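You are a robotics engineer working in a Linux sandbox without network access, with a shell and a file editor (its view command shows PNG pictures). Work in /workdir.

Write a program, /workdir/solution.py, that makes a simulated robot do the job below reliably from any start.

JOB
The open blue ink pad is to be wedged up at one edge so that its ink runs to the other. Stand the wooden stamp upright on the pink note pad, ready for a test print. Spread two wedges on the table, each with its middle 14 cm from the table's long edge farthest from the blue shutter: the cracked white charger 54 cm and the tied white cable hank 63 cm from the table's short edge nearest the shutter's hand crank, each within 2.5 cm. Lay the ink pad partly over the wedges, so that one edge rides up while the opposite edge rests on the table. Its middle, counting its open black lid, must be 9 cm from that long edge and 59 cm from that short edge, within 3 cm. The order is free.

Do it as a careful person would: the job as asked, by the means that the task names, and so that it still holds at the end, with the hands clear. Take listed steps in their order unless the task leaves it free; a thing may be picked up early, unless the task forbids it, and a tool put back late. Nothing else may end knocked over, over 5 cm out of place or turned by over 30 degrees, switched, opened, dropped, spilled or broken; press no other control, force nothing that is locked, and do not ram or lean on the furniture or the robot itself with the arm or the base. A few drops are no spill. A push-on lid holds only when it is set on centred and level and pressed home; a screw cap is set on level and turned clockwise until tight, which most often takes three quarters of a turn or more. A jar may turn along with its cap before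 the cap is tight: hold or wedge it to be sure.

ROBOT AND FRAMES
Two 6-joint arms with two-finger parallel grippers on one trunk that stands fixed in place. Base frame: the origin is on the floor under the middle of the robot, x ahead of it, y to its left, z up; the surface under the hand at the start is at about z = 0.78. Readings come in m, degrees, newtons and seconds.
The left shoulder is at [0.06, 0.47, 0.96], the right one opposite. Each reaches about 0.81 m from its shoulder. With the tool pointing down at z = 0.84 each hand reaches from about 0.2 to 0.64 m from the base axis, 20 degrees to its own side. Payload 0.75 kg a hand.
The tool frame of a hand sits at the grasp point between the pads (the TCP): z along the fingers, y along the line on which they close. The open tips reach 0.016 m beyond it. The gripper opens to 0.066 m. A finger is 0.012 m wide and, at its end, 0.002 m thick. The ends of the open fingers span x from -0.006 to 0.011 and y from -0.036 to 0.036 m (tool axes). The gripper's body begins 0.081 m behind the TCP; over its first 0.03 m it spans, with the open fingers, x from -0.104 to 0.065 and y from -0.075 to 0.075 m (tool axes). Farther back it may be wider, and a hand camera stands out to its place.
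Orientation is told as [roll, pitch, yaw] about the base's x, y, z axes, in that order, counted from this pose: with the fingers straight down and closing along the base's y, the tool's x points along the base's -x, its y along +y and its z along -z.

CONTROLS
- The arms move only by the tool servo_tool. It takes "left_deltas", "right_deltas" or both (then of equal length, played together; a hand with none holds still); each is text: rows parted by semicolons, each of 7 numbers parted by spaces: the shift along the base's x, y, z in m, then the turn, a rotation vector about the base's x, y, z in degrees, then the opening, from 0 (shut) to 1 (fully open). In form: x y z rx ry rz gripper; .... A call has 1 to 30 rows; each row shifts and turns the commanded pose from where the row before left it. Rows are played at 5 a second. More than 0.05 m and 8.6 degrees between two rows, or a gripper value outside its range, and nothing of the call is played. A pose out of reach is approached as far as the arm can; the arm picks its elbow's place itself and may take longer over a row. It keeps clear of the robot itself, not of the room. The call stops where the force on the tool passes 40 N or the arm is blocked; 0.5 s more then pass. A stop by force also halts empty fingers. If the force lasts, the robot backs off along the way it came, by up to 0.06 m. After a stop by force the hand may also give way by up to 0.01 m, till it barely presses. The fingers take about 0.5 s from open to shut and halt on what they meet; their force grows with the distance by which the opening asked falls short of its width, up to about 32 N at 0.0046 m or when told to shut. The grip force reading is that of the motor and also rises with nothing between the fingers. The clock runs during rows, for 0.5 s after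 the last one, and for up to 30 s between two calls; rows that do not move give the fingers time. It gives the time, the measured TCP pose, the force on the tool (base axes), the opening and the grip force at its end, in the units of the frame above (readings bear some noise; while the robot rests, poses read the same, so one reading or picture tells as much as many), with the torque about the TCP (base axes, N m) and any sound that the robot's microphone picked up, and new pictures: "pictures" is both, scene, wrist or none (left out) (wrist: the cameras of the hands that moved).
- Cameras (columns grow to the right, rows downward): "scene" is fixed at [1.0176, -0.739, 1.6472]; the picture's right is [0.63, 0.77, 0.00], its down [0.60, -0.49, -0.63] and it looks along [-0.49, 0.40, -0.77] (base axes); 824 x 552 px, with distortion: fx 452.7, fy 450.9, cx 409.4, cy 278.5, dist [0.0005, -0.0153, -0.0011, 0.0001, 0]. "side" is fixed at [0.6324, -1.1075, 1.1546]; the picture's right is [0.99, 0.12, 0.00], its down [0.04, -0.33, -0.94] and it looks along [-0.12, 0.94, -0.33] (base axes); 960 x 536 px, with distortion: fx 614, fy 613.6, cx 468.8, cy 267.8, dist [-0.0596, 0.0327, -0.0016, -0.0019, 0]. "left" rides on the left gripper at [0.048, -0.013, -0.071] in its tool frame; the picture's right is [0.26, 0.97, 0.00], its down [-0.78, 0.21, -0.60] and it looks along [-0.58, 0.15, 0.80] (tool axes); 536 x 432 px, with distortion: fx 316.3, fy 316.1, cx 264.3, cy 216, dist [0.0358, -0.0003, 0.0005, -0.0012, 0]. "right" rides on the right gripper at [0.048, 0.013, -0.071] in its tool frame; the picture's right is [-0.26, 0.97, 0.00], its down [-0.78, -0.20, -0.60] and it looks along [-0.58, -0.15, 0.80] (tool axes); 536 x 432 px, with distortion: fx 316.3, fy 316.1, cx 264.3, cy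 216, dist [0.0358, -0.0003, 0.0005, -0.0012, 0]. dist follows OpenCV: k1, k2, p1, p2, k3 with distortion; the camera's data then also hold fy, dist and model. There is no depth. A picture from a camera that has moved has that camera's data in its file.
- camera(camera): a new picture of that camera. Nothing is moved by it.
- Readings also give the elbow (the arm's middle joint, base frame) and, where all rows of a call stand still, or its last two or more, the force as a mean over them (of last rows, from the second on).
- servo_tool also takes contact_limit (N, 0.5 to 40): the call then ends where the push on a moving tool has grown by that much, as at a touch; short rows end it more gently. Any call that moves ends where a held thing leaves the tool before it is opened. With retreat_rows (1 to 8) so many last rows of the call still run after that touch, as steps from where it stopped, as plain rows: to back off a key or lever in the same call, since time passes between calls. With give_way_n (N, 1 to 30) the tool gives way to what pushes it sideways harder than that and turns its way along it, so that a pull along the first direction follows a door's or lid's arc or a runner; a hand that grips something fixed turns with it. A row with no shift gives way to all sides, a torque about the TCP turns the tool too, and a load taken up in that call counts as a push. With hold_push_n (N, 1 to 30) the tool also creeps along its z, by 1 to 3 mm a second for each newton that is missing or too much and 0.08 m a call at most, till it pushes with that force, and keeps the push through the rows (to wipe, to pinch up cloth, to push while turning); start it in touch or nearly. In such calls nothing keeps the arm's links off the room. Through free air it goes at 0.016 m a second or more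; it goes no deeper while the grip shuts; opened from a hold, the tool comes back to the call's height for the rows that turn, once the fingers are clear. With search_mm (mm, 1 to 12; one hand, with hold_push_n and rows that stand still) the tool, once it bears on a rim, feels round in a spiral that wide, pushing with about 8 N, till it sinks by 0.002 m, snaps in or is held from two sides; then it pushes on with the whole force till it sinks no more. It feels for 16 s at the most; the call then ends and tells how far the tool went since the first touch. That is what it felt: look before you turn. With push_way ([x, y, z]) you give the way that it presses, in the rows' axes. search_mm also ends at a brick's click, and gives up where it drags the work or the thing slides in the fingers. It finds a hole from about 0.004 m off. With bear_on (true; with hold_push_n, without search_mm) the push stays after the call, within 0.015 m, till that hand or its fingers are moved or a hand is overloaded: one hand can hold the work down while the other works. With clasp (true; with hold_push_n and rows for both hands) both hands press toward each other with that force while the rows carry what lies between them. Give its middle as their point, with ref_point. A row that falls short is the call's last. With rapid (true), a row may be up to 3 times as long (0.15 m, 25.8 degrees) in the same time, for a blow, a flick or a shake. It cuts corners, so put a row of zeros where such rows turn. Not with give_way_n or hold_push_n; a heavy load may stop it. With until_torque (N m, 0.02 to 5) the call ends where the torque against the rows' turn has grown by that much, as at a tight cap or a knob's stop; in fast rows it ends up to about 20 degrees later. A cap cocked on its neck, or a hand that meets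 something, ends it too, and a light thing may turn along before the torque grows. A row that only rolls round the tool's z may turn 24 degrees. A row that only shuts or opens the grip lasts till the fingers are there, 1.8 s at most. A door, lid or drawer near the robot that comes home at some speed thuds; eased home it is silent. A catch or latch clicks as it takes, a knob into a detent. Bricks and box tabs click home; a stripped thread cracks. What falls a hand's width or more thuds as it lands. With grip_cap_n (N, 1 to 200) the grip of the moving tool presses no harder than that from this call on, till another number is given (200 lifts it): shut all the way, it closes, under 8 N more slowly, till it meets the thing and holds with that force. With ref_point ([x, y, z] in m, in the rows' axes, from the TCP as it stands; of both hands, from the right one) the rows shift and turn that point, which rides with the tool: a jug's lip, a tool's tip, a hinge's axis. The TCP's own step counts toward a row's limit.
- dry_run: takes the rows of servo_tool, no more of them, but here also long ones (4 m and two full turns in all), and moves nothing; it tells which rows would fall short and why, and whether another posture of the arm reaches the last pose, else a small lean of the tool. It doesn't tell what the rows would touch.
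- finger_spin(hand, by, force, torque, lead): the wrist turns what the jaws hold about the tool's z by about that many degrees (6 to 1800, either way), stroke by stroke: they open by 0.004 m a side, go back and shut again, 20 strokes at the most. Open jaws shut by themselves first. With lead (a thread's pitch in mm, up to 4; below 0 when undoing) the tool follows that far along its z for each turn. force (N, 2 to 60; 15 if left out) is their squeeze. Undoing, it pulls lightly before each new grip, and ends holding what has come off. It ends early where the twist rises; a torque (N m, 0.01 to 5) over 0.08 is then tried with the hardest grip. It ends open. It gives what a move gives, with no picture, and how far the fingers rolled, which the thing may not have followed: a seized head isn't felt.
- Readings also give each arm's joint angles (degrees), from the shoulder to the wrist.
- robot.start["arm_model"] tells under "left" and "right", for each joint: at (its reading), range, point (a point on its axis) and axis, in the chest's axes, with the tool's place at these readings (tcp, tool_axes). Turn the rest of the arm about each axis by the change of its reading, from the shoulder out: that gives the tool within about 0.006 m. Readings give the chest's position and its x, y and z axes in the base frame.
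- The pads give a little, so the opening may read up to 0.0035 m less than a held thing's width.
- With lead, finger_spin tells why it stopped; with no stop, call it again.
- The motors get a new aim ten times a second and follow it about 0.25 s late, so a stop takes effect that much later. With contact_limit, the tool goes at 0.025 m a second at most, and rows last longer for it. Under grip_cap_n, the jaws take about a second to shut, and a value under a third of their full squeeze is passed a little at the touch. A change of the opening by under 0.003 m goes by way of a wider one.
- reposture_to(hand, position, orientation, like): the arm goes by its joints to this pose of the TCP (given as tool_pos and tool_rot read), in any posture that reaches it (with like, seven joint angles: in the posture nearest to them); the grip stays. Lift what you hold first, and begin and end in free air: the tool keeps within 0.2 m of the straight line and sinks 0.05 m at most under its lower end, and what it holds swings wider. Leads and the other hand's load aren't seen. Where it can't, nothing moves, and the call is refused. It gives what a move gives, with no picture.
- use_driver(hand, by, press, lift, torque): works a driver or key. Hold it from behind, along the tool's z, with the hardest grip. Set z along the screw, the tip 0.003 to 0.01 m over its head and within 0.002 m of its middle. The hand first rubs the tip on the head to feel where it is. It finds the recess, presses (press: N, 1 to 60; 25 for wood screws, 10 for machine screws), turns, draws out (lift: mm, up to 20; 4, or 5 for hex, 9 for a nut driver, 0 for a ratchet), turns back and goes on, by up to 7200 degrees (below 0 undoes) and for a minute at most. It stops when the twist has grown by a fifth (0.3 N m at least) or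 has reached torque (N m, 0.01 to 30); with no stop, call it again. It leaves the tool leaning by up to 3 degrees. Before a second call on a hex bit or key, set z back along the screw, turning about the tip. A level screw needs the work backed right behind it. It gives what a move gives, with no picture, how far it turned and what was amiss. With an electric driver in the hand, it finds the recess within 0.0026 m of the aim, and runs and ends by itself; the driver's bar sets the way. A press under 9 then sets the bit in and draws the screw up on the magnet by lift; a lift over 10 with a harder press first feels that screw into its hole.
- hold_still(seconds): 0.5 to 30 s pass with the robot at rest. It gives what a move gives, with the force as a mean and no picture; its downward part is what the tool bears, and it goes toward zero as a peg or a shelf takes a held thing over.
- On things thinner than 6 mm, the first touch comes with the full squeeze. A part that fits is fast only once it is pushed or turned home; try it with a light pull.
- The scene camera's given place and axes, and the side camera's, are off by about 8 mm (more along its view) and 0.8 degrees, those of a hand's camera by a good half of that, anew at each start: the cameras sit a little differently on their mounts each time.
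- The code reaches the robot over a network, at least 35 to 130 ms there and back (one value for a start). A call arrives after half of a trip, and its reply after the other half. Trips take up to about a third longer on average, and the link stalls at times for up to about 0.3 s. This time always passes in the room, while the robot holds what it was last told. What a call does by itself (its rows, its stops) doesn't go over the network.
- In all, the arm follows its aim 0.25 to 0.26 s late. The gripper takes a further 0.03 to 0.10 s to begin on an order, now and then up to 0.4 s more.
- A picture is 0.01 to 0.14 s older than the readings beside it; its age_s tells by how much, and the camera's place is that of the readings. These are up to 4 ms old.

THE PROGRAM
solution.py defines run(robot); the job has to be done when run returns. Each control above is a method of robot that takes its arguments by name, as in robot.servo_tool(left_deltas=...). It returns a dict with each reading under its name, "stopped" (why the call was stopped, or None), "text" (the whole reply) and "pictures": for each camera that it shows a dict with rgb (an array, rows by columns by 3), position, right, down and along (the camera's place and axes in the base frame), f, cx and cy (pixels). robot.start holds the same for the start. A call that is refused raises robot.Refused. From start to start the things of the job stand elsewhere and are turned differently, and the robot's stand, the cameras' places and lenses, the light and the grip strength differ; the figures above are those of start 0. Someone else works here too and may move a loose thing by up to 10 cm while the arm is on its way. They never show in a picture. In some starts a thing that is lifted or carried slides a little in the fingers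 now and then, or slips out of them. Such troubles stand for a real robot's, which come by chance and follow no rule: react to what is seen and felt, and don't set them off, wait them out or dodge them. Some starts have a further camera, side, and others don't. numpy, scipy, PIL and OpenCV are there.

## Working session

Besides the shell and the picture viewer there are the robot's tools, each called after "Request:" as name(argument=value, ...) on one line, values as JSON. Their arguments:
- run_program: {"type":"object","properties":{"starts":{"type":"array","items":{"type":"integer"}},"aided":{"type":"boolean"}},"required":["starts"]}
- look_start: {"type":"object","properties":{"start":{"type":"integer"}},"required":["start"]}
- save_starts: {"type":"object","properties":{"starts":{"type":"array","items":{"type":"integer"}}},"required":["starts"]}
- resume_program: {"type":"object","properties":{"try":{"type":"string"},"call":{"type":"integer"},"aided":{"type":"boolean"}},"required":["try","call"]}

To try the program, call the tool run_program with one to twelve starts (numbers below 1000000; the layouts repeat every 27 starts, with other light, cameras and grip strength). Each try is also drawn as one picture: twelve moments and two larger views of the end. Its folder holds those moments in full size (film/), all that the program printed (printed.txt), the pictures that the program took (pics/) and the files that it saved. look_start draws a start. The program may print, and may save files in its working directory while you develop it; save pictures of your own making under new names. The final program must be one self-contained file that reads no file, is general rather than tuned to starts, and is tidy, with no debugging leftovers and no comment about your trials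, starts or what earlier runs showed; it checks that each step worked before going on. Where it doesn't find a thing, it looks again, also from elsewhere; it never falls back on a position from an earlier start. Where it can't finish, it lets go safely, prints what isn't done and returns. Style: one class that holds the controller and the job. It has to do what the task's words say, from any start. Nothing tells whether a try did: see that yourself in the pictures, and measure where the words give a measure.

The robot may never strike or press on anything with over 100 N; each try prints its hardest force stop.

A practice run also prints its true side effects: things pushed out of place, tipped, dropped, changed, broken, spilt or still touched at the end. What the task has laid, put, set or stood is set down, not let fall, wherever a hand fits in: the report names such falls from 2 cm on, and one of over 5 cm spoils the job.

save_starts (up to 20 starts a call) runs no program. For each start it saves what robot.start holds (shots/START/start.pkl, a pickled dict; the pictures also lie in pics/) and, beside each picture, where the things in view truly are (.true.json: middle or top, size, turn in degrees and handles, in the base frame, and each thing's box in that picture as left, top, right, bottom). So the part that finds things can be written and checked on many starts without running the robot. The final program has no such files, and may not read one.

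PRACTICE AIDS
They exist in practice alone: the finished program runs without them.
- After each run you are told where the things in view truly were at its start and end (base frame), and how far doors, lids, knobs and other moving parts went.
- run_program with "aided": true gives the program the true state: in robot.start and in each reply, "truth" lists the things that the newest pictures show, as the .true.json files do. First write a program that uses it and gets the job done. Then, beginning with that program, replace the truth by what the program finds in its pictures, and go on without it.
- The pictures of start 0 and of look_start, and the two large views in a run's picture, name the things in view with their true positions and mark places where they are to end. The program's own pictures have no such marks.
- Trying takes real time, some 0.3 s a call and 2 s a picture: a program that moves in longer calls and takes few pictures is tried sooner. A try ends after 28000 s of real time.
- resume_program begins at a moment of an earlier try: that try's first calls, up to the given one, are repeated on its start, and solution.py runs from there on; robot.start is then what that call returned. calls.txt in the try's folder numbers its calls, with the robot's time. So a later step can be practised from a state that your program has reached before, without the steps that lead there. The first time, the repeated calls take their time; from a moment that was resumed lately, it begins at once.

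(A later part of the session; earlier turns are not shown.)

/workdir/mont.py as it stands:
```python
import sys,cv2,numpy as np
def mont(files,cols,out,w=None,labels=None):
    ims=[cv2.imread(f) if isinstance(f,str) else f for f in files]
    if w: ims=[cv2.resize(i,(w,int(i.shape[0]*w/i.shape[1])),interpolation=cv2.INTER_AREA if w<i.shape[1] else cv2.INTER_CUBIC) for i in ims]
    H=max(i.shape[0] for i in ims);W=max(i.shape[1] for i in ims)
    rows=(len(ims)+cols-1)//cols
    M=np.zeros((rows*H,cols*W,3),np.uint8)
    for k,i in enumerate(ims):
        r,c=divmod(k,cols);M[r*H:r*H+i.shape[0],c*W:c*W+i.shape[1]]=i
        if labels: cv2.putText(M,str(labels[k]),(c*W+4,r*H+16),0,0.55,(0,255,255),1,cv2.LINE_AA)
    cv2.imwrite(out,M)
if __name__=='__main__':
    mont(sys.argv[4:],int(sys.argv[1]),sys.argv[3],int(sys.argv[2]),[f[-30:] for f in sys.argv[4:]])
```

View /workdir/v/a.png

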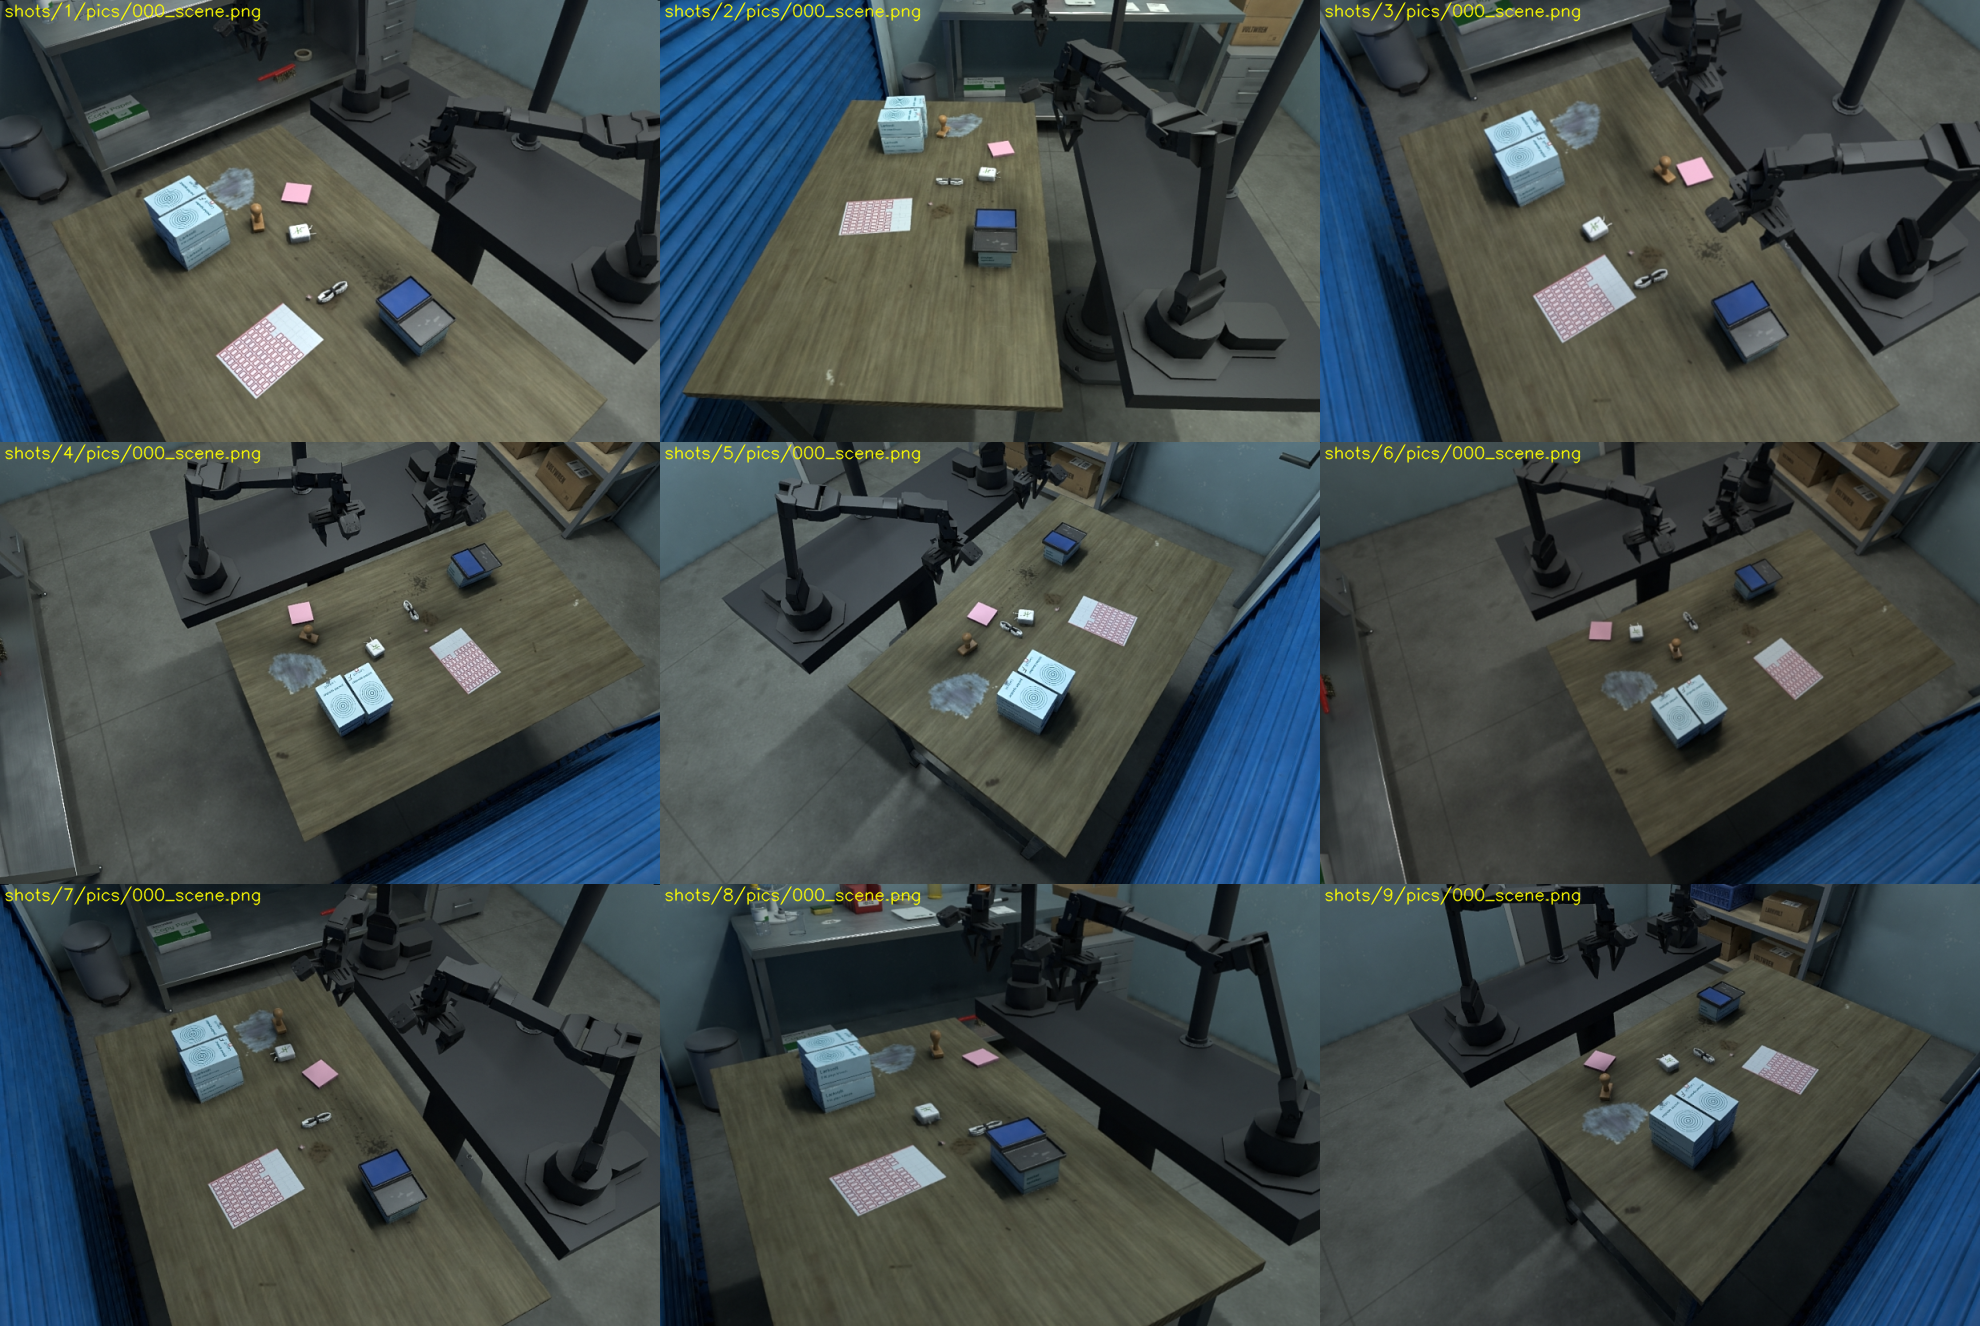

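```bash
cd /workdir; cat > geo.py <<'E'
import numpy as np, cv2, json, pickle, glob
def load(s):
    d=pickle.load(open(f'/workdir/shots/{s}/start.pkl','rb'))
    T={}
    for f in glob.glob(f'/workdir/shots/{s}/pics/*.true.json'):
        for t in json.load(open(f))['things']: T[t['name']]=t
    return d,T
def KD(p):
    return np.array([[p['f'],0,p['cx']],[0,p.get('fy',p['f']),p['cy']],[0,0,1.]]),np.array(p.get('dist',[0]*5),float)
def RC(p):
    R=np.array([p['right'],p['down'],p['along']],float)
    u,_,vt=np.linalg.svd(R); return u@vt,np.array(p['position'],float)
def proj(p,P):
    R,C=RC(p);K,D=KD(p)
    Q=(np.asarray(P,float).reshape(-1,3)-C)@R.T
    return cv2.projectPoints(Q,np.zeros(3),np.zeros(3),K,D)[0].reshape(-1,2)
def ortho(p,x0,x1,y0,y1,z,res):
    # picture: up=+x, left=+y
    xs=np.arange(x1,x0,-res);ys=np.arange(y1,y0,-res)
    X,Y=np.meshgrid(xs,ys,indexing='ij')
    uv=proj(p,np.stack([X,Y,np.full_like(X,z)],-1)).reshape(X.shape+(2,)).astype(np.float32)
    return cv2.remap(p['rgb'],uv[...,0],uv[...,1],cv2.INTER_CUBIC)
E
python3 - <<'E'
from geo import *
from mont import mont
ims=[]
for s in [0,2,4,9]:
    d,T=load(s);p=d['pictures']['scene'];t=T['packing table']['top']
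    x0,x1,y0,y1=t[0]-.5,t[0]+.5,t[1]-.75,t[1]+.75
    o=ortho(p,x0,x1,y0,y1,.78,.0015)[...,::-1].copy()
    o=cv2.convertScaleAbs(o,alpha=1.5)
    for hx,hy,c in[(.35,.58,(0,0,255)),(.38,.61,(0,255,0))]:
        cv2.rectangle(o,(int((.75-hy)/.0015),int((.5-hx)/.0015)),(int((.75+hy)/.0015),int((.5+hx)/.0015)),c,1)
    ims.append(o)
mont(ims,2,'v/a.png')
E
```

```text
(no output)
```

View /workdir/v/a.png

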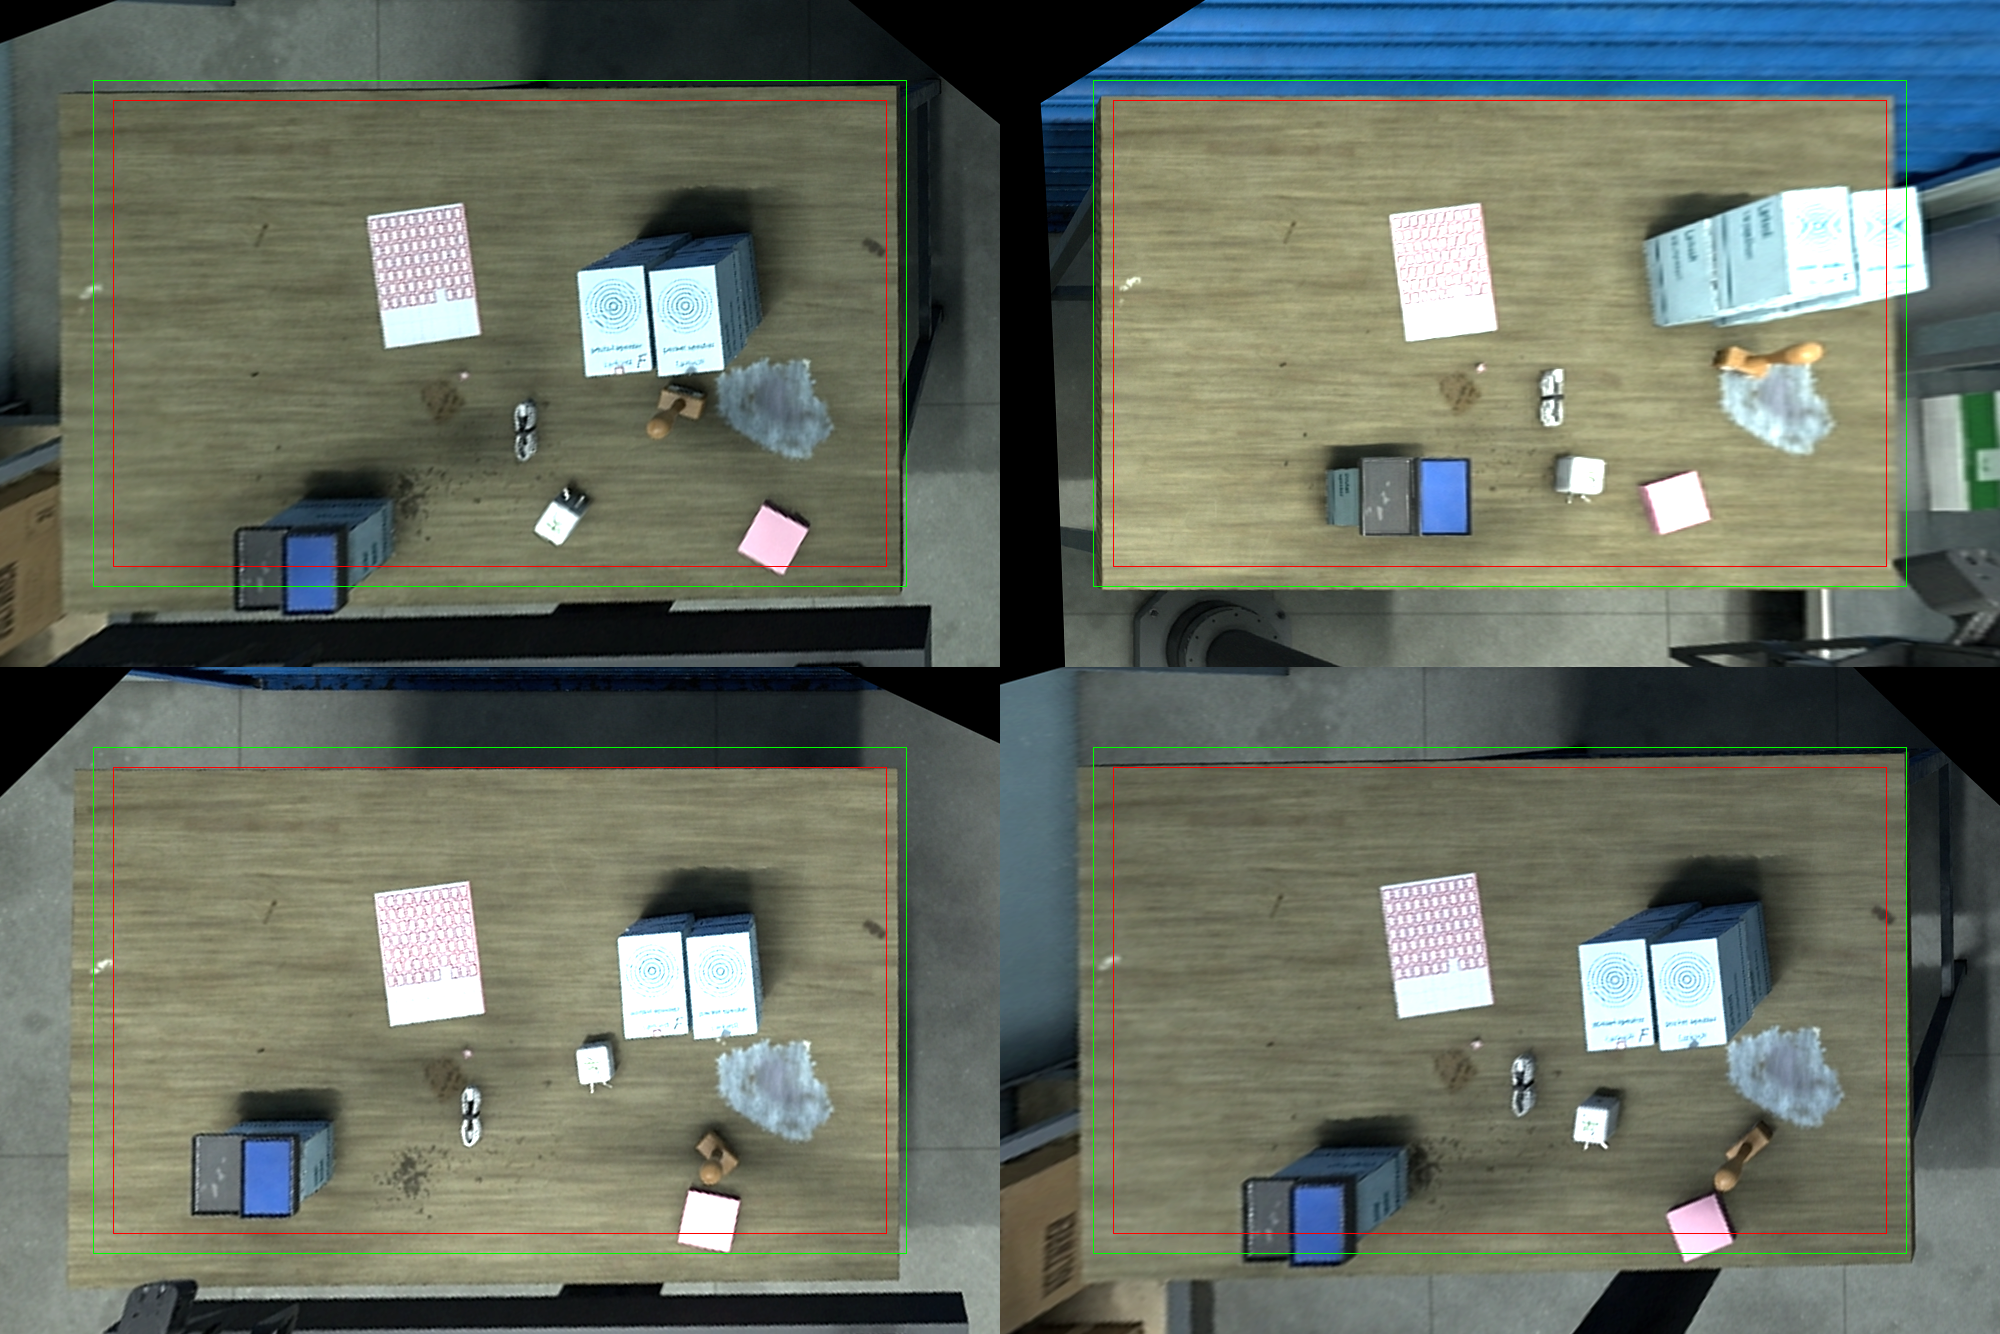

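Request:
look_start(start=8)

```text
time_s: 0.0
left_tool_pos: [0.285, 0.0537, 1.0704]
left_tool_rot: [0.7, 0.4, -0.1]
left_ft_force: [0.1, 0.5, -0.1]
left_wrist_torque: [0.02, 0.02, -0.02]
left_opening: 0.0658
left_finger_force: 0.1
left_joint angles: [61.6, 25.5, 0.0, 52.0, 0.0, 103.3, 61.5]
left_elbow: [0.1475, 0.3083, 1.2044]
right_tool_pos: [0.3417, -0.2419, 1.082]
right_tool_rot: [-0.3, 0.3, 0.1]
right_ft_force: [0.3, -0.6, -0.4]
right_wrist_torque: [-0.02, 0.02, 0.01]
right_opening: 0.066
right_finger_force: 0.0
right_joint angles: [39.0, 1.0, 0.0, 84.6, 0.0, 94.9, 38.9]
right_elbow: [0.1086, -0.4313, 1.2586]
chest position: [0.0001, 0.0001, 0.9601]
chest axes: [[1.0, -0.0002, 0.0], [0.0002, 1.0, 0.0], [0.0, 0.0, 1.0]]
pictures: runs/003_start8/pics/000_scene.png, runs/003_start8/pics/000_right.png, runs/003_start8/pics/000_left.png, runs/003_start8/pics/000_side.png
```

View /workdir/runs/003_start8/pics/000_scene.png

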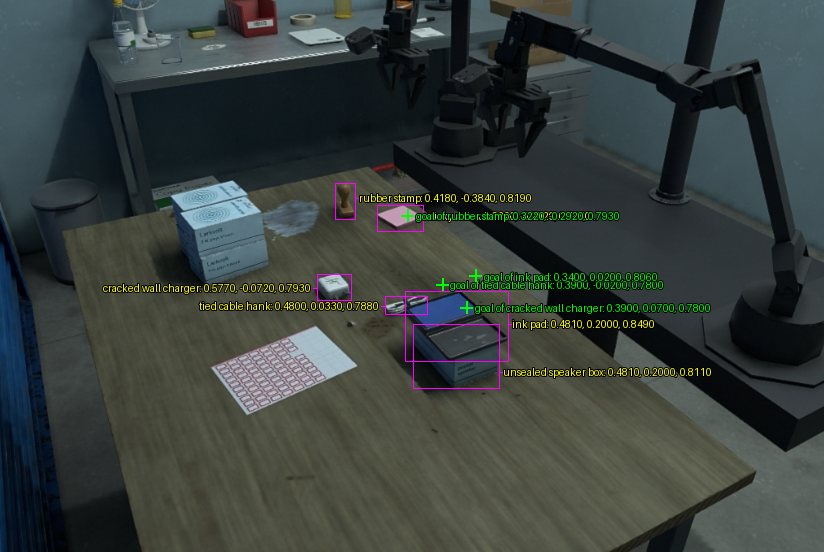

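```bash
cd /workdir; python3 - <<'E'
from geo import *
from mont import mont
ims=[];lab=[]
for n,r in [('ink pad',.12),('rubber stamp',.07),('cracked wall charger',.06),('tied cable hank',.06)]:
    c=[]
    for s in range(40):
        d,T=load(s)
        for cam,p in d['pictures'].items():
            for t in json.load(open(f'shots/{s}/pics/000_{cam}.true.json'))['things']:
                if t['name']==n and 'box' in t:
                    b=t['box'];h,w=p['rgb'].shape[:2]
                    if b[0]>3 and b[1]>3 and b[2]<w-3 and b[3]<h-3:
                        c.append((-(b[2]-b[0])*(b[3]-b[1])*(1 if cam in('left','right') else 1),s,cam,b,p['rgb']))
    c.sort(key=lambda a:a[0])
    sel=[a for a in c if a[2] in('left','right')][:3]+[a for a in c if a[2] in('side',)][:3]
    for _,s,cam,b,im in sel:
        cx,cy=(b[0]+b[2])/2,(b[1]+b[3])/2;R=int(max(b[2]-b[0],b[3]-b[1])*.65)
        o=cv2.getRectSubPix(im,(2*R,2*R),(cx,cy))[...,::-1]
        ims.append(cv2.convertScaleAbs(o,alpha=1.4));lab.append(f'{s} {cam}')
mont(ims,6,'v/a.png',330,lab)
E
```

```text
(no output)
```

View /workdir/v/a.png

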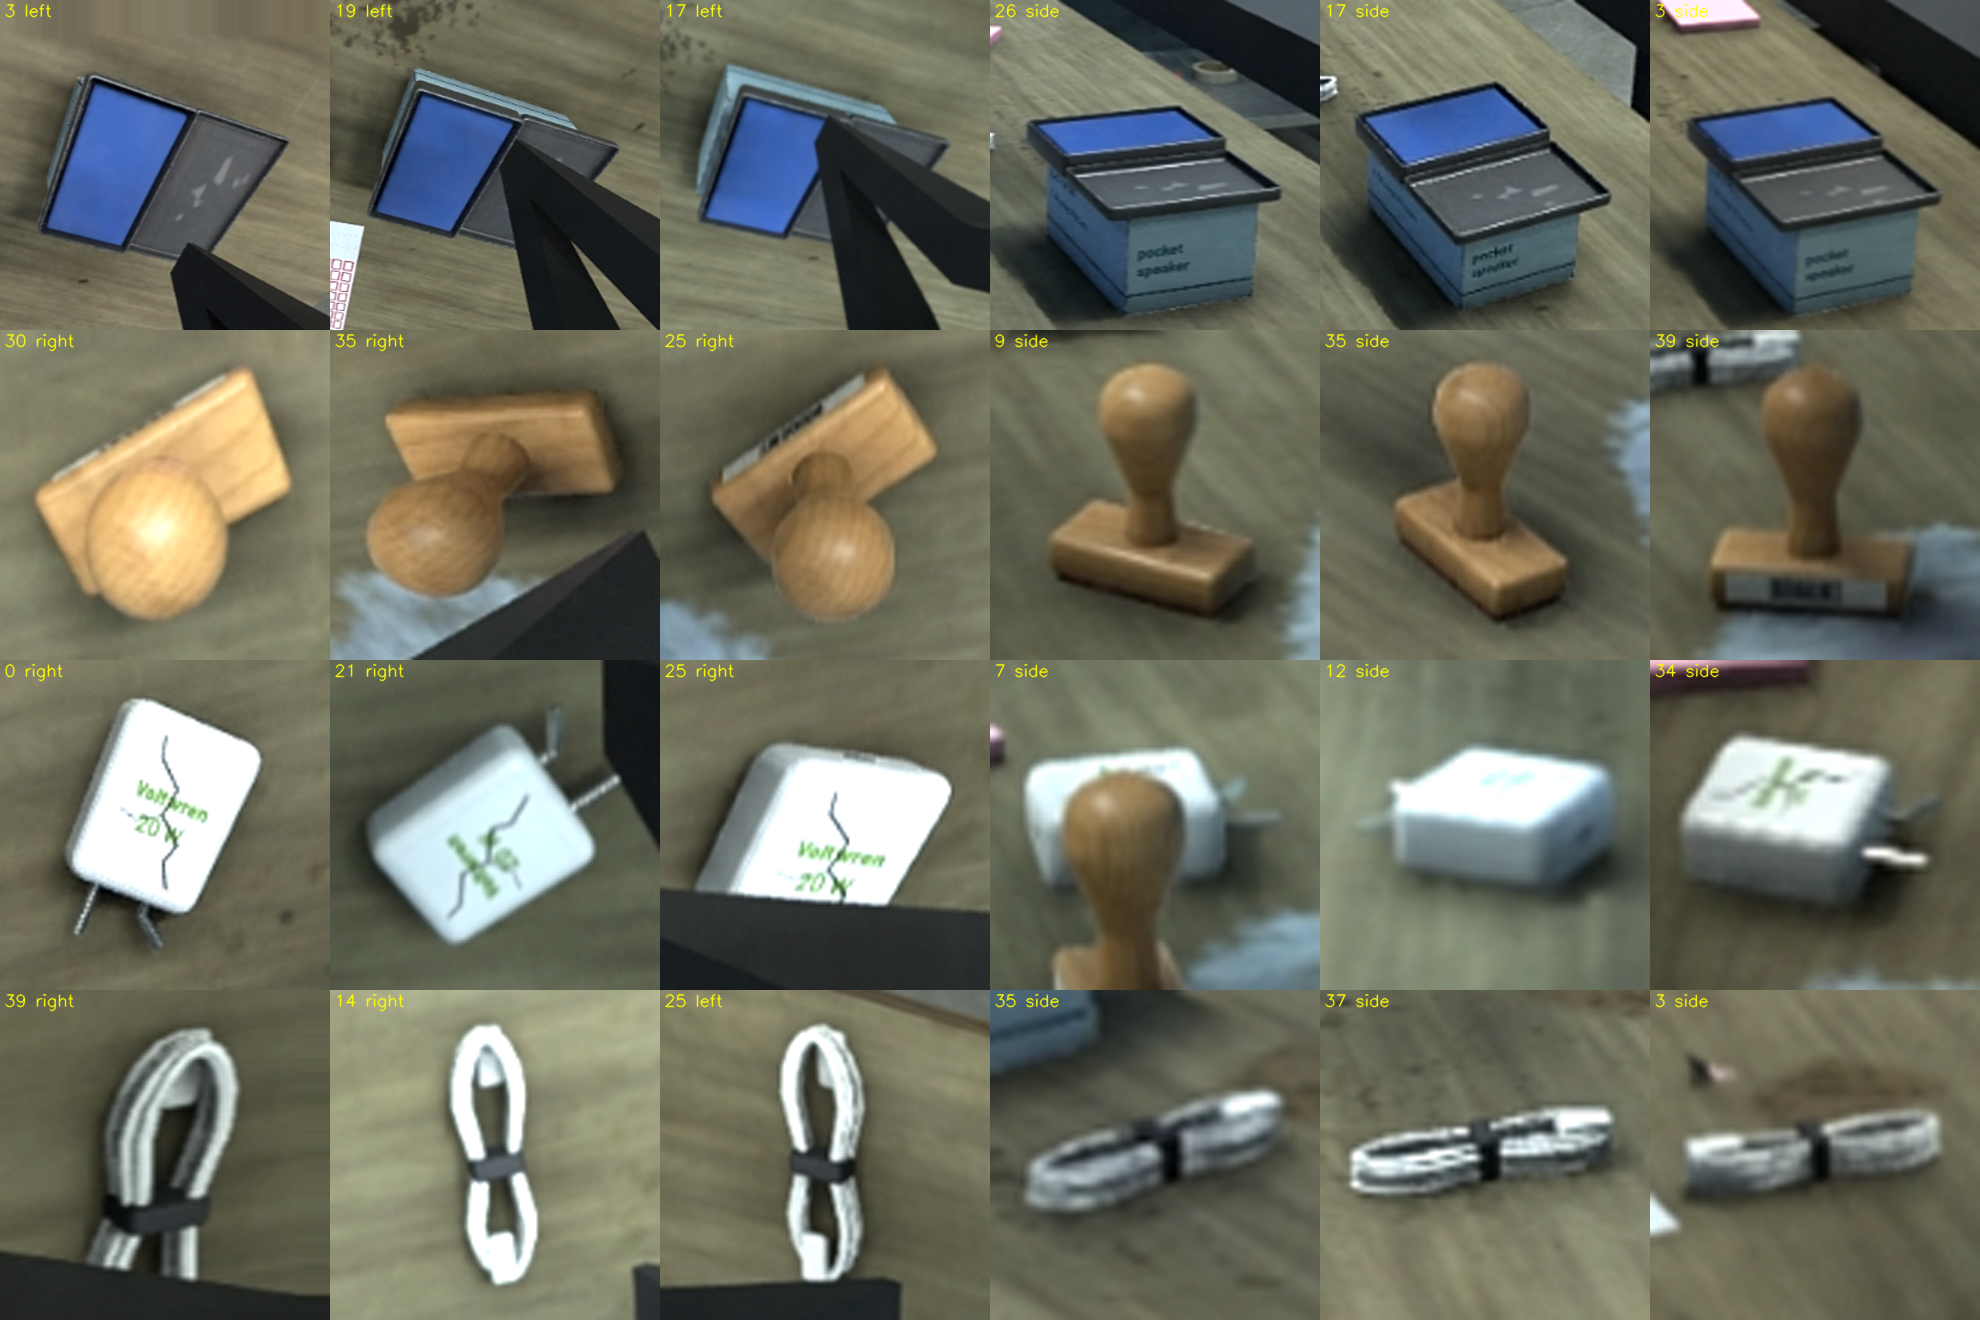

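```bash
cd /workdir; mkdir -p exp; cat > exp/base.py <<'E'
import numpy as np, cv2, pickle, time
from scipy.spatial.transform import Rotation as Rot
R0=np.diag([-1.,1,-1])
def Rof(rpy): return Rot.from_euler('xyz',rpy,degrees=True).as_matrix()@R0
def rpyof(R): return Rot.from_matrix(R@R0).as_euler('xyz',degrees=True)
class X:
    def __init__(s,robot):
        s.r=robot;s.last=robot.start;s.log=[]
        s.cmd={h:(np.array(s.last[h+'_tool_pos']),Rof(s.last[h+'_tool_rot'])) for h in('left','right')}
        s.g={h:min(1,s.last[h+'_opening']/.066) for h in s.cmd}
        s.T={}
        s.note('start',s.last)
    def note(s,tag,o,h=None):
        for t in o.get('truth',[]) or []: s.T[t['name']]=t
        e={k:v for k,v in o.items() if k not in('pictures','text','scene','left','right','side')}
        e['tag']=tag;e['pics']={c:dict(p) for c,p in (o.get('pictures') or {}).items()}
        e['cmd']=dict(s.cmd)
        s.log.append(e)
        if h:
            p=np.array(o[h+'_tool_pos'])
            print(f"{tag:14s} t={o['time_s']:.1f} pos={p} err={np.round((p-s.cmd[h][0])*1000,1)} rot={o[h+'_tool_rot']} cmdrot={np.round(rpyof(s.cmd[h][1]),1)} F={o[h+'_ft_force']} op={o[h+'_opening']} ff={o[h+'_finger_force']} q={o[h+'_joint angles']} stop={o['stopped']}")
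    def move(s,h,p=None,rpy=None,g=None,step=.03,rstep=7,tag='move',hold=0,R=None,**kw):
        p0,Ra=s.cmd[h]
        p=p0 if p is None else np.array(p,float)
        if R is None: R=Ra if rpy is None else Rof(rpy)
        if g is not None: s.g[h]=g
        rv=Rot.from_matrix(R@Ra.T).as_rotvec(degrees=True)
        n=max(1,int(np.ceil(max(np.linalg.norm(p-p0)/step,np.linalg.norm(rv)/rstep))))
        row=' '.join(f'{v:.5f}' for v in list((p-p0)/n)+list(rv/n)+[s.g[h]])
        rows=[row]*n+[f'0 0 0 0 0 0 {s.g[h]}']*hold
        while rows:
            k=dict(kw)
            if len(rows)>30: k.pop('pictures',None)
            o=s.r.servo_tool(**{h+'_deltas':';'.join(rows[:30])},**k);rows=rows[30:]
            if o['stopped']: break
        s.cmd[h]=(p,R)
        s.last=o;s.note(tag,o,h)
        if o['stopped']:
            print(o['text'][:600])
            s.cmd[h]=(np.array(o[h+'_tool_pos']),Rof(o[h+'_tool_rot']))
        return o
    def cam(s,c,tag='cam'):
        o=s.r.camera(camera=c);s.note(tag,o);return o
    def save(s):
        pickle.dump(s.log,open('log.pkl','wb'))
E
cat > exp/e1.py <<'E'
def run(robot):
    x=X(robot)
    print(list(robot.start.keys()))
    c=np.array(x.T['ink pad']['centre'])
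    o=x.move('left',c+[0,0,.14],[0,0,0],pictures='both',tag='above')
    print(o['text']);print(list(o.keys()));print(o['truth'])
    x.move('left',hold=3,tag='still')
    x.move('left',c+[0.03,0,.07],[0,0,0],pictures='wrist')
    x.move('left',c+[0.03,-0.03,.04],[0,0,0],pictures='wrist')
    x.move('left',c+[0.03,0.03,.04],[0,0,0],pictures='wrist')
    x.move('left',c+[0.0,0.0,.04],[0,0,-90],pictures='wrist')
    x.move('left',c+[0.0,0.03,.04],[0,0,-90],pictures='wrist',g=0.3,hold=3)
    x.move('left',c+[0.0,0.07,.04],[0,0,-90],pictures='wrist',g=0.0,hold=3)
    x.move('left',c+[0.0,0.12,.04],[0,0,-90],pictures='both',g=1,hold=3)
    x.move('left',c+[0.0,0.13,.01],[0,-30,-90],pictures='both',g=1,hold=3)
    o=x.cam('scene');print(o['text']);print(list(o.keys()))
    x.save()
E
cat exp/base.py exp/e1.py > solution.py
```

```text
(no output)
```

Request:
run_program(starts=[7], aided=true)

```text
start 7: the program ran to its end; ended at 18 s after 11 calls; force stops 0; side effects: none; picture: runs/004_start7/film.png
truly, at the start (base frame, m): rubber stamp middle [0.475, -0.358, 0.819], turned -94.0 degrees; sticky notes middle [0.441, -0.126, 0.785], turned 106.0 degrees; cracked wall charger middle [0.513, -0.241, 0.793], turned 85.0 degrees; packing table top [0.63, 0.05, 0.78], turned -90.0 degrees; tied cable hank middle [0.519, 0.02, 0.788], turned -90.0 degrees; ink pad middle [0.45, 0.295, 0.849], turned 0.0 degrees; seal label middle [0.657, -0.232, 0.899], turned 94.0 degrees; seal end of the sealed speaker box marked f middle [0.661, -0.232, 0.903], turned to 90.0 degrees (shut 0.0, open 90.0); flap of the sealed speaker box marked f middle [0.658, -0.231, 0.874], turned to -0.0 degrees (shut 0.0, open 70.0); seal end of the loosely sealed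 speaker box middle [0.657, -0.321, 0.907], turned to 22.0 degrees (shut 0.0, open 90.0); seal label middle [0.655, -0.321, 0.899], turned 95.0 degrees; seal label middle [0.657, -0.229, 0.837], turned 97.0 degrees; flap of the loosely sealed speaker box middle [0.657, -0.322, 0.874], turned to -0.0 degrees (shut 0.0, open 70.0); flap of the unsealed speaker box middle [0.45, 0.23, 0.812], turned to 0.0 degrees (shut 0.0, open 70.0); flap of the sealed speaker box marked d middle [0.659, -0.23, 0.812], turned to 0.0 degrees (shut 0.0, open 70.0); seal label middle [0.657, -0.319, 0.837], turned 96.0 degrees
truly, at the end (base frame, m): rubber stamp middle [0.475, -0.358, 0.819], turned -94.0 degrees; sticky notes middle [0.441, -0.126, 0.785], turned 106.0 degrees; cracked wall charger middle [0.513, -0.241, 0.793], turned 85.0 degrees; packing table top [0.63, 0.05, 0.78], turned -90.0 degrees; tied cable hank middle [0.519, 0.02, 0.788], turned -90.0 degrees; ink pad middle [0.45, 0.295, 0.849], turned 0.0 degrees; unsealed speaker box middle [0.45, 0.295, 0.811], turned 0.0 degrees; flap of the unsealed speaker box middle [0.45, 0.23, 0.812], turned to 0.0 degrees (shut 0.0, open 70.0); seal label middle [0.657, -0.232, 0.899], turned 94.0 degrees; seal end of the sealed speaker box marked f middle [0.661, -0.232, 0.903], turned to 90.0 degrees (shut 0.0, open 90.0); flap of the sealed speaker box marked f middle [0.658, -0.231, 0.874], turned to -0.0 degrees (shut 0.0, open 70.0); seal end of the loosely sealed speaker box middle [0.657, -0.321, 0.907], turned to 22.0 degrees (shut 0.0, open 90.0); seal label middle [0.655, -0.321, 0.899], turned 95.0 degrees; seal label middle [0.657, -0.229, 0.837], turned 97.0 degrees; flap of the loosely sealed speaker box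 middle [0.657, -0.322, 0.874], turned to -0.0 degrees (shut 0.0, open 70.0); end of the label in the first column of the first  middle [0.692, 0.192, 0.781], turned to -0.0 degrees (shut 0.0, open 90.0)
truly, parts that move: seal end of the sealed speaker box marked f turns from 0 (shut) to 90 (open) degrees: 90 at the start, 90 to 90 on the way, 90 at the end; flap of the sealed speaker box marked f turns from 0 (shut) to 70 (open) degrees: -0 at the start, -0 to -0 on the way, -0 at the end; seal end of the loosely sealed speaker box turns from 0 (shut) to 90 (open) degrees: 22 at the start, 22 to 22 on the way, 22 at the end; flap of the loosely sealed speaker box turns from 0 (shut) to 70 (open) degrees: -0 at the start, -0 to -0 on the way, -0 at the end; flap of the unsealed speaker box turns from 0 (shut) to 70 (open) degrees: 0 at the start, 0 to 0 on the way, 0 at the end; flap of the sealed speaker box marked d turns from 0 (shut) to 70 (open) degrees: 0 at the start, 0 to 0 on the way, 0 at the end; end of the label in the first column of the first  turns from 0 (shut) to 90 (open) degrees: -0 at the start, -0 to -0 on the way, -0 at the end; end of the label in the second column of the first turns from 0 (shut) to 90 (open) degrees: -0 at the start, -0 to -0 on the way, -0 at the end
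009, 0.0], 'yaw': 95.0, 'tilt': 90, 'foot_top_z': [0.894, 0.903]}, {'name': 'seal label', 'centre': [0.657, -0.229, 0.837], 'size': [0.012, 0.009, 0.0], 'yaw': 97.0, 'tilt': 90, 'foot_top_z': [0.832, 0.841]}, {'name': 'curled stray label', 'centre': [0.588, 0.078, 0.78], 'size': [0.012, 0.009, 0.0], 'yaw': 115.0, 'tilt': 0, 'foot_top_z': [0.78, 0.78]}, {'name': 'flap of the loosely sealed speaker box', 'centre': [0.657, -0.322, 0.874], 'handles': [[0.656, -0.322, 0.9]], 'moves': 'turns', 'axis': [0.09, -1.0, 0.0], 'pivot': [0.656, -0.322, 0.842], 'now': -0.0, 'shut_open': [0.0, 70.0]}]
still          t=4.2 pos=[0.4478 0.2962 0.9919] err=[-2.2  1.2  2.9] rot=[-0.3, 0.5, -0.1] cmdrot=[0. 0. 0.] F=[-12.4, 5.3, -3.0] op=0.0661 ff=0.1 q=[23.9, 13.8, 0.0, 84.9, 0.5, 81.6, 23.8] stop=None
move           t=5.5 pos=[0.4787 0.2959 0.9265] err=[-1.3  0.9  7.5] rot=[-0.5, 0.0, -0.1] cmdrot=[0. 0. 0.] F=[-2.8, -0.1, 4.2] op=0.0661 ff=0.2 q=[22.4, 21.8, 0.0, 85.7, 0.5, 72.4, 22.0] stop=None
move           t=6.5 pos=[0.4781 0.2693 0.8955] err=[-1.9  4.3  6.5] rot=[-0.5, 0.1, -0.2] cmdrot=[0. 0. 0.] F=[-4.4, 2.2, 2.7] op=0.0661 ff=0.1 q=[25.4, 25.7, 0.0, 85.6, 0.5, 68.5, 25.0] stop=None
move           t=7.6 pos=[0.4763 0.3245 0.8787] err=[ -3.7  -0.5 -10.3] rot=[0.0, 1.8, -0.1] cmdrot=[0. 0. 0.] F=[16.9, -6.2, -3.0] op=0.0661 ff=0.1 q=[19.0, 24.2, 0.0, 91.7, 0.6, 65.9, 18.6] stop=None
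move           t=10.9 pos=[0.4467 0.2969 0.8805] err=[-3.3  1.9 -8.5] rot=[-3.1, 0.4, -89.5] cmdrot=[  0.   0. -90.] F=[16.8, -7.5, -3.1] op=0.0661 ff=0.0 q=[23.7, 21.8, 0.0, 95.2, 0.9, 66.0, -66.2] stop=None
move           t=12.3 pos=[0.4461 0.3247 0.8824] err=[-3.9 -0.3 -6.6] rot=[-3.4, 0.3, -90.0] cmdrot=[  0.   0. -90.] F=[15.6, -6.5, -2.6] op=0.0201 ff=0.1 q=[20.2, 20.0, 0.0, 97.8, 0.9, 65.5, -70.2] stop=None
move           t=14.1 pos=[0.4462 0.3648 0.8836] err=[-3.8 -0.2 -5.4] rot=[-3.4, -0.1, -89.9] cmdrot=[  0.   0. -90.] F=[16.2, -4.3, -2.2] op=0.0003 ff=25.0 q=[14.7, 17.8, 0.0, 100.9, 1.0, 64.5, -75.7] stop=None
move           t=15.7 pos=[0.4475 0.4154 0.8837] err=[-2.5  0.4 -5.3] rot=[-3.1, -0.5, -89.8] cmdrot=[  0.   0. -90.] F=[15.5, -2.7, -2.7] op=0.0661 ff=0.2 q=[7.6, 16.2, 0.0, 103.4, 0.9, 63.5, -82.7] stop=None
move           t=18.0 pos=[0.4504 0.4246 0.8666] err=[ 0.4 -0.4  7.6] rot=[-0.8, -30.0, -90.3] cmdrot=[  0. -30. -90.] F=[2.1, -0.5, 4.2] op=0.0661 ff=0.1 q=[-7.9, 20.0, 0.0, 107.3, 33.6, 62.7, -116.8] stop=None
taken
['stopped', 'text', 'taken', 'truth', 'pictures']
```

```bash
cd /workdir; ls runs/004_start7 runs/004_start7/*/; cat runs/004_start7/calls.txt | cut -c1-200; cut -c1-600 runs/004_start7/printed.txt | head -50; python3 mont.py 3 660 v/a.png runs/004_start7/pics/*_left.png
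```

```text
runs/004_start7:
calls.txt
film
film.png
log.pkl
pics
printed.txt
solution.py

runs/004_start7/film/:
00_0s.png
01_3s.png
02_3s.png
03_11s.png
04_11s.png
05_16s.png
06_16s.png
07_18s.png
08_18s.png
09_18s.png
10_18s.png
11_18s.png

runs/004_start7/pics/:
000_left.json
000_left.png
000_right.json
000_right.png
000_scene.json
000_scene.png
000_side.json
000_side.png
001_left.json
001_left.png
001_scene.json
001_scene.png
003_left.json
003_left.png
004_left.json
004_left.png
005_left.json
005_left.png
006_left.json
006_left.png
008_left.json
008_left.png
009_left.json
009_left.png
010_left.json
010_left.png
010_scene.json
010_scene.png
011_left.json
011_left.png
011_scene.json
011_scene.png
012_scene.json
012_scene.png
1 2.7 s servo_tool
2 4.2 s servo_tool
3 5.5 s servo_tool
4 6.5 s servo_tool
5 7.6 s servo_tool
6 10.9 s servo_tool
7 12.3 s servo_tool
8 14.1 s servo_tool
9 15.7 s servo_tool
10 18.0 s servo_tool
11 18.2 s camera
['stopped', 'text', 'time_s', 'left_tool_pos', 'left_tool_rot', 'left_ft_force', 'left_wrist_torque', 'left_opening', 'left_finger_force', 'left_joint angles', 'left_elbow', 'right_tool_pos', 'right_tool_rot', 'right_ft_force', 'right_wrist_torque', 'right_opening', 'right_finger_force', 'right_joint angles', 'right_elbow', 'chest position', 'chest axes', 'truth', 'pictures', 'arm_model']
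above          t=2.7 pos=[0.4469 0.2959 0.9921] err=[-3.1  0.9  3.1] rot=[-0.3, 0.5, -0.1] cmdrot=[0. 0. 0.] F=[-13.7, 6.2, -2.6] op=0.0661 ff=0.0 q=[24.0, 13.7, 0.0, 85.0, 0.5, 81.7, 23.8] stop=None
time_s: 2.7
left_tool_pos: [0.4469, 0.2959, 0.9921]
left_tool_rot: [-0.3, 0.5, -0.1]
left_ft_force: [-13.7, 6.2, -2.6]
left_wrist_torque: [0.19, 0.29, 0.03]
left_opening: 0.0661
left_finger_force: 0.0
left_joint angles: [24.0, 13.7, 0.0, 85.0, 0.5, 81.7, 23.8]
left_elbow: [0.176, 0.4171, 1.2362]
right_tool_pos: [0.3677, -0.1988, 1.0014]
right_tool_rot: [-0.5, 0.4, 0.1]
right_ft_force: [-0.7, -1.2, -0.5]
right_wrist_torque: [0.15, -0.1, -0.02]
right_opening: 0.0658
right_finger_force: 0.1
right_joint angles: [41.4, 11.0, 0.0, 87.1, 0.0, 82.6, 41.3]
right_elbow: [0.1509, -0.3909, 1.2427]
left joints allow a turn about the tool's z of: [190.0, -150.0]
chest position: [0.0003, -0.0, 0.96]
chest axes: [[1.0, 0.0, 0.0], [0.0, 1.0, 0.0], [0.0, 0.0, 1.0]]
['stopped', 'text', 'time_s', 'left_tool_pos', 'left_tool_rot', 'left_ft_force', 'left_wrist_torque', 'left_opening', 'left_finger_force', 'left_joint angles', 'left_elbow', 'right_tool_pos', 'right_tool_rot', 'right_ft_force', 'right_wrist_torque', 'right_opening', 'right_finger_force', 'right_joint angles', 'right_elbow', "left joints allow a turn about the tool's z of", 'chest position', 'chest axes', 'truth', 'pictures']
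[{'name': 'rubber stamp', 'centre': [0.475, -0.358, 0.819], 'size': [0.062, 0.032, 0.078], 'yaw': -94.0, 'tilt': 0, 'foot_top_z': [0.78, 0.858], 'handles': [[0.475, -0.358, 0.841]]}, {'name': 'sticky notes', 'centre': [0.441, -0.126, 0.785], 'size': [0.076, 0.076, 0.01], 'yaw': 106.0, 'tilt': 0, 'foot_top_z': [0.78, 0.79]}, {'name': 'cracked wall charger', 'centre': [0.513, -0.241, 0.793], 'size': [0.046, 0.07, 0.026], 'yaw': 85.0, 'tilt': 0, 'foot_top_z': [0.78, 0.806]}, {'name': 'packing table', 'top': [0.63, 0.05, 0.78], 'size': [1.16, 0.7], 'yaw': -90.0}, {'name': 'tied cable hank', 'centr
still          t=4.2 pos=[0.4478 0.2962 0.9919] err=[-2.2  1.2  2.9] rot=[-0.3, 0.5, -0.1] cmdrot=[0. 0. 0.] F=[-12.4, 5.3, -3.0] op=0.0661 ff=0.1 q=[23.9, 13.8, 0.0, 84.9, 0.5, 81.6, 23.8] stop=None
move           t=5.5 pos=[0.4787 0.2959 0.9265] err=[-1.3  0.9  7.5] rot=[-0.5, 0.0, -0.1] cmdrot=[0. 0. 0.] F=[-2.8, -0.1, 4.2] op=0.0661 ff=0.2 q=[22.4, 21.8, 0.0, 85.7, 0.5, 72.4, 22.0] stop=None
move           t=6.5 pos=[0.4781 0.2693 0.8955] err=[-1.9  4.3  6.5] rot=[-0.5, 0.1, -0.2] cmdrot=[0. 0. 0.] F=[-4.4, 2.2, 2.7] op=0.0661 ff=0.1 q=[25.4, 25.7, 0.0, 85.6, 0.5, 68.5, 25.0] stop=None
move           t=7.6 pos=[0.4763 0.3245 0.8787] err=[ -3.7  -0.5 -10.3] rot=[0.0, 1.8, -0.1] cmdrot=[0. 0. 0.] F=[16.9, -6.2, -3.0] op=0.0661 ff=0.1 q=[19.0, 24.2, 0.0, 91.7, 0.6, 65.9, 18.6] stop=None
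move           t=10.9 pos=[0.4467 0.2969 0.8805] err=[-3.3  1.9 -8.5] rot=[-3.1, 0.4, -89.5] cmdrot=[  0.   0. -90.] F=[16.8, -7.5, -3.1] op=0.0661 ff=0.0 q=[23.7, 21.8, 0.0, 95.2, 0.9, 66.0, -66.2] stop=None
move           t=12.3 pos=[0.4461 0.3247 0.8824] err=[-3.9 -0.3 -6.6] rot=[-3.4, 0.3, -90.0] cmdrot=[  0.   0. -90.] F=[15.6, -6.5, -2.6] op=0.0201 ff=0.1 q=[20.2, 20.0, 0.0, 97.8, 0.9, 65.5, -70.2] stop=None
move           t=14.1 pos=[0.4462 0.3648 0.8836] err=[-3.8 -0.2 -5.4] rot=[-3.4, -0.1, -89.9] cmdrot=[  0.   0. -90.] F=[16.2, -4.3, -2.2] op=0.0003 ff=25.0 q=[14.7, 17.8, 0.0, 100.9, 1.0, 64.5, -75.7] stop=None
move           t=15.7 pos=[0.4475 0.4154 0.8837] err=[-2.5  0.4 -5.3] rot=[-3.1, -0.5, -89.8] cmdrot=[  0.   0. -90.] F=[15.5, -2.7, -2.7] op=0.0661 ff=0.2 q=[7.6, 16.2, 0.0, 103.4, 0.9, 63.5, -82.7] stop=None
move           t=18.0 pos=[0.4504 0.4246 0.8666] err=[ 0.4 -0.4  7.6] rot=[-0.8, -30.0, -90.3] cmdrot=[  0. -30. -90.] F=[2.1, -0.5, 4.2] op=0.0661 ff=0.1 q=[-7.9, 20.0, 0.0, 107.3, 33.6, 62.7, -116.8] stop=None
taken
['stopped', 'text', 'taken', 'truth', 'pictures']
```

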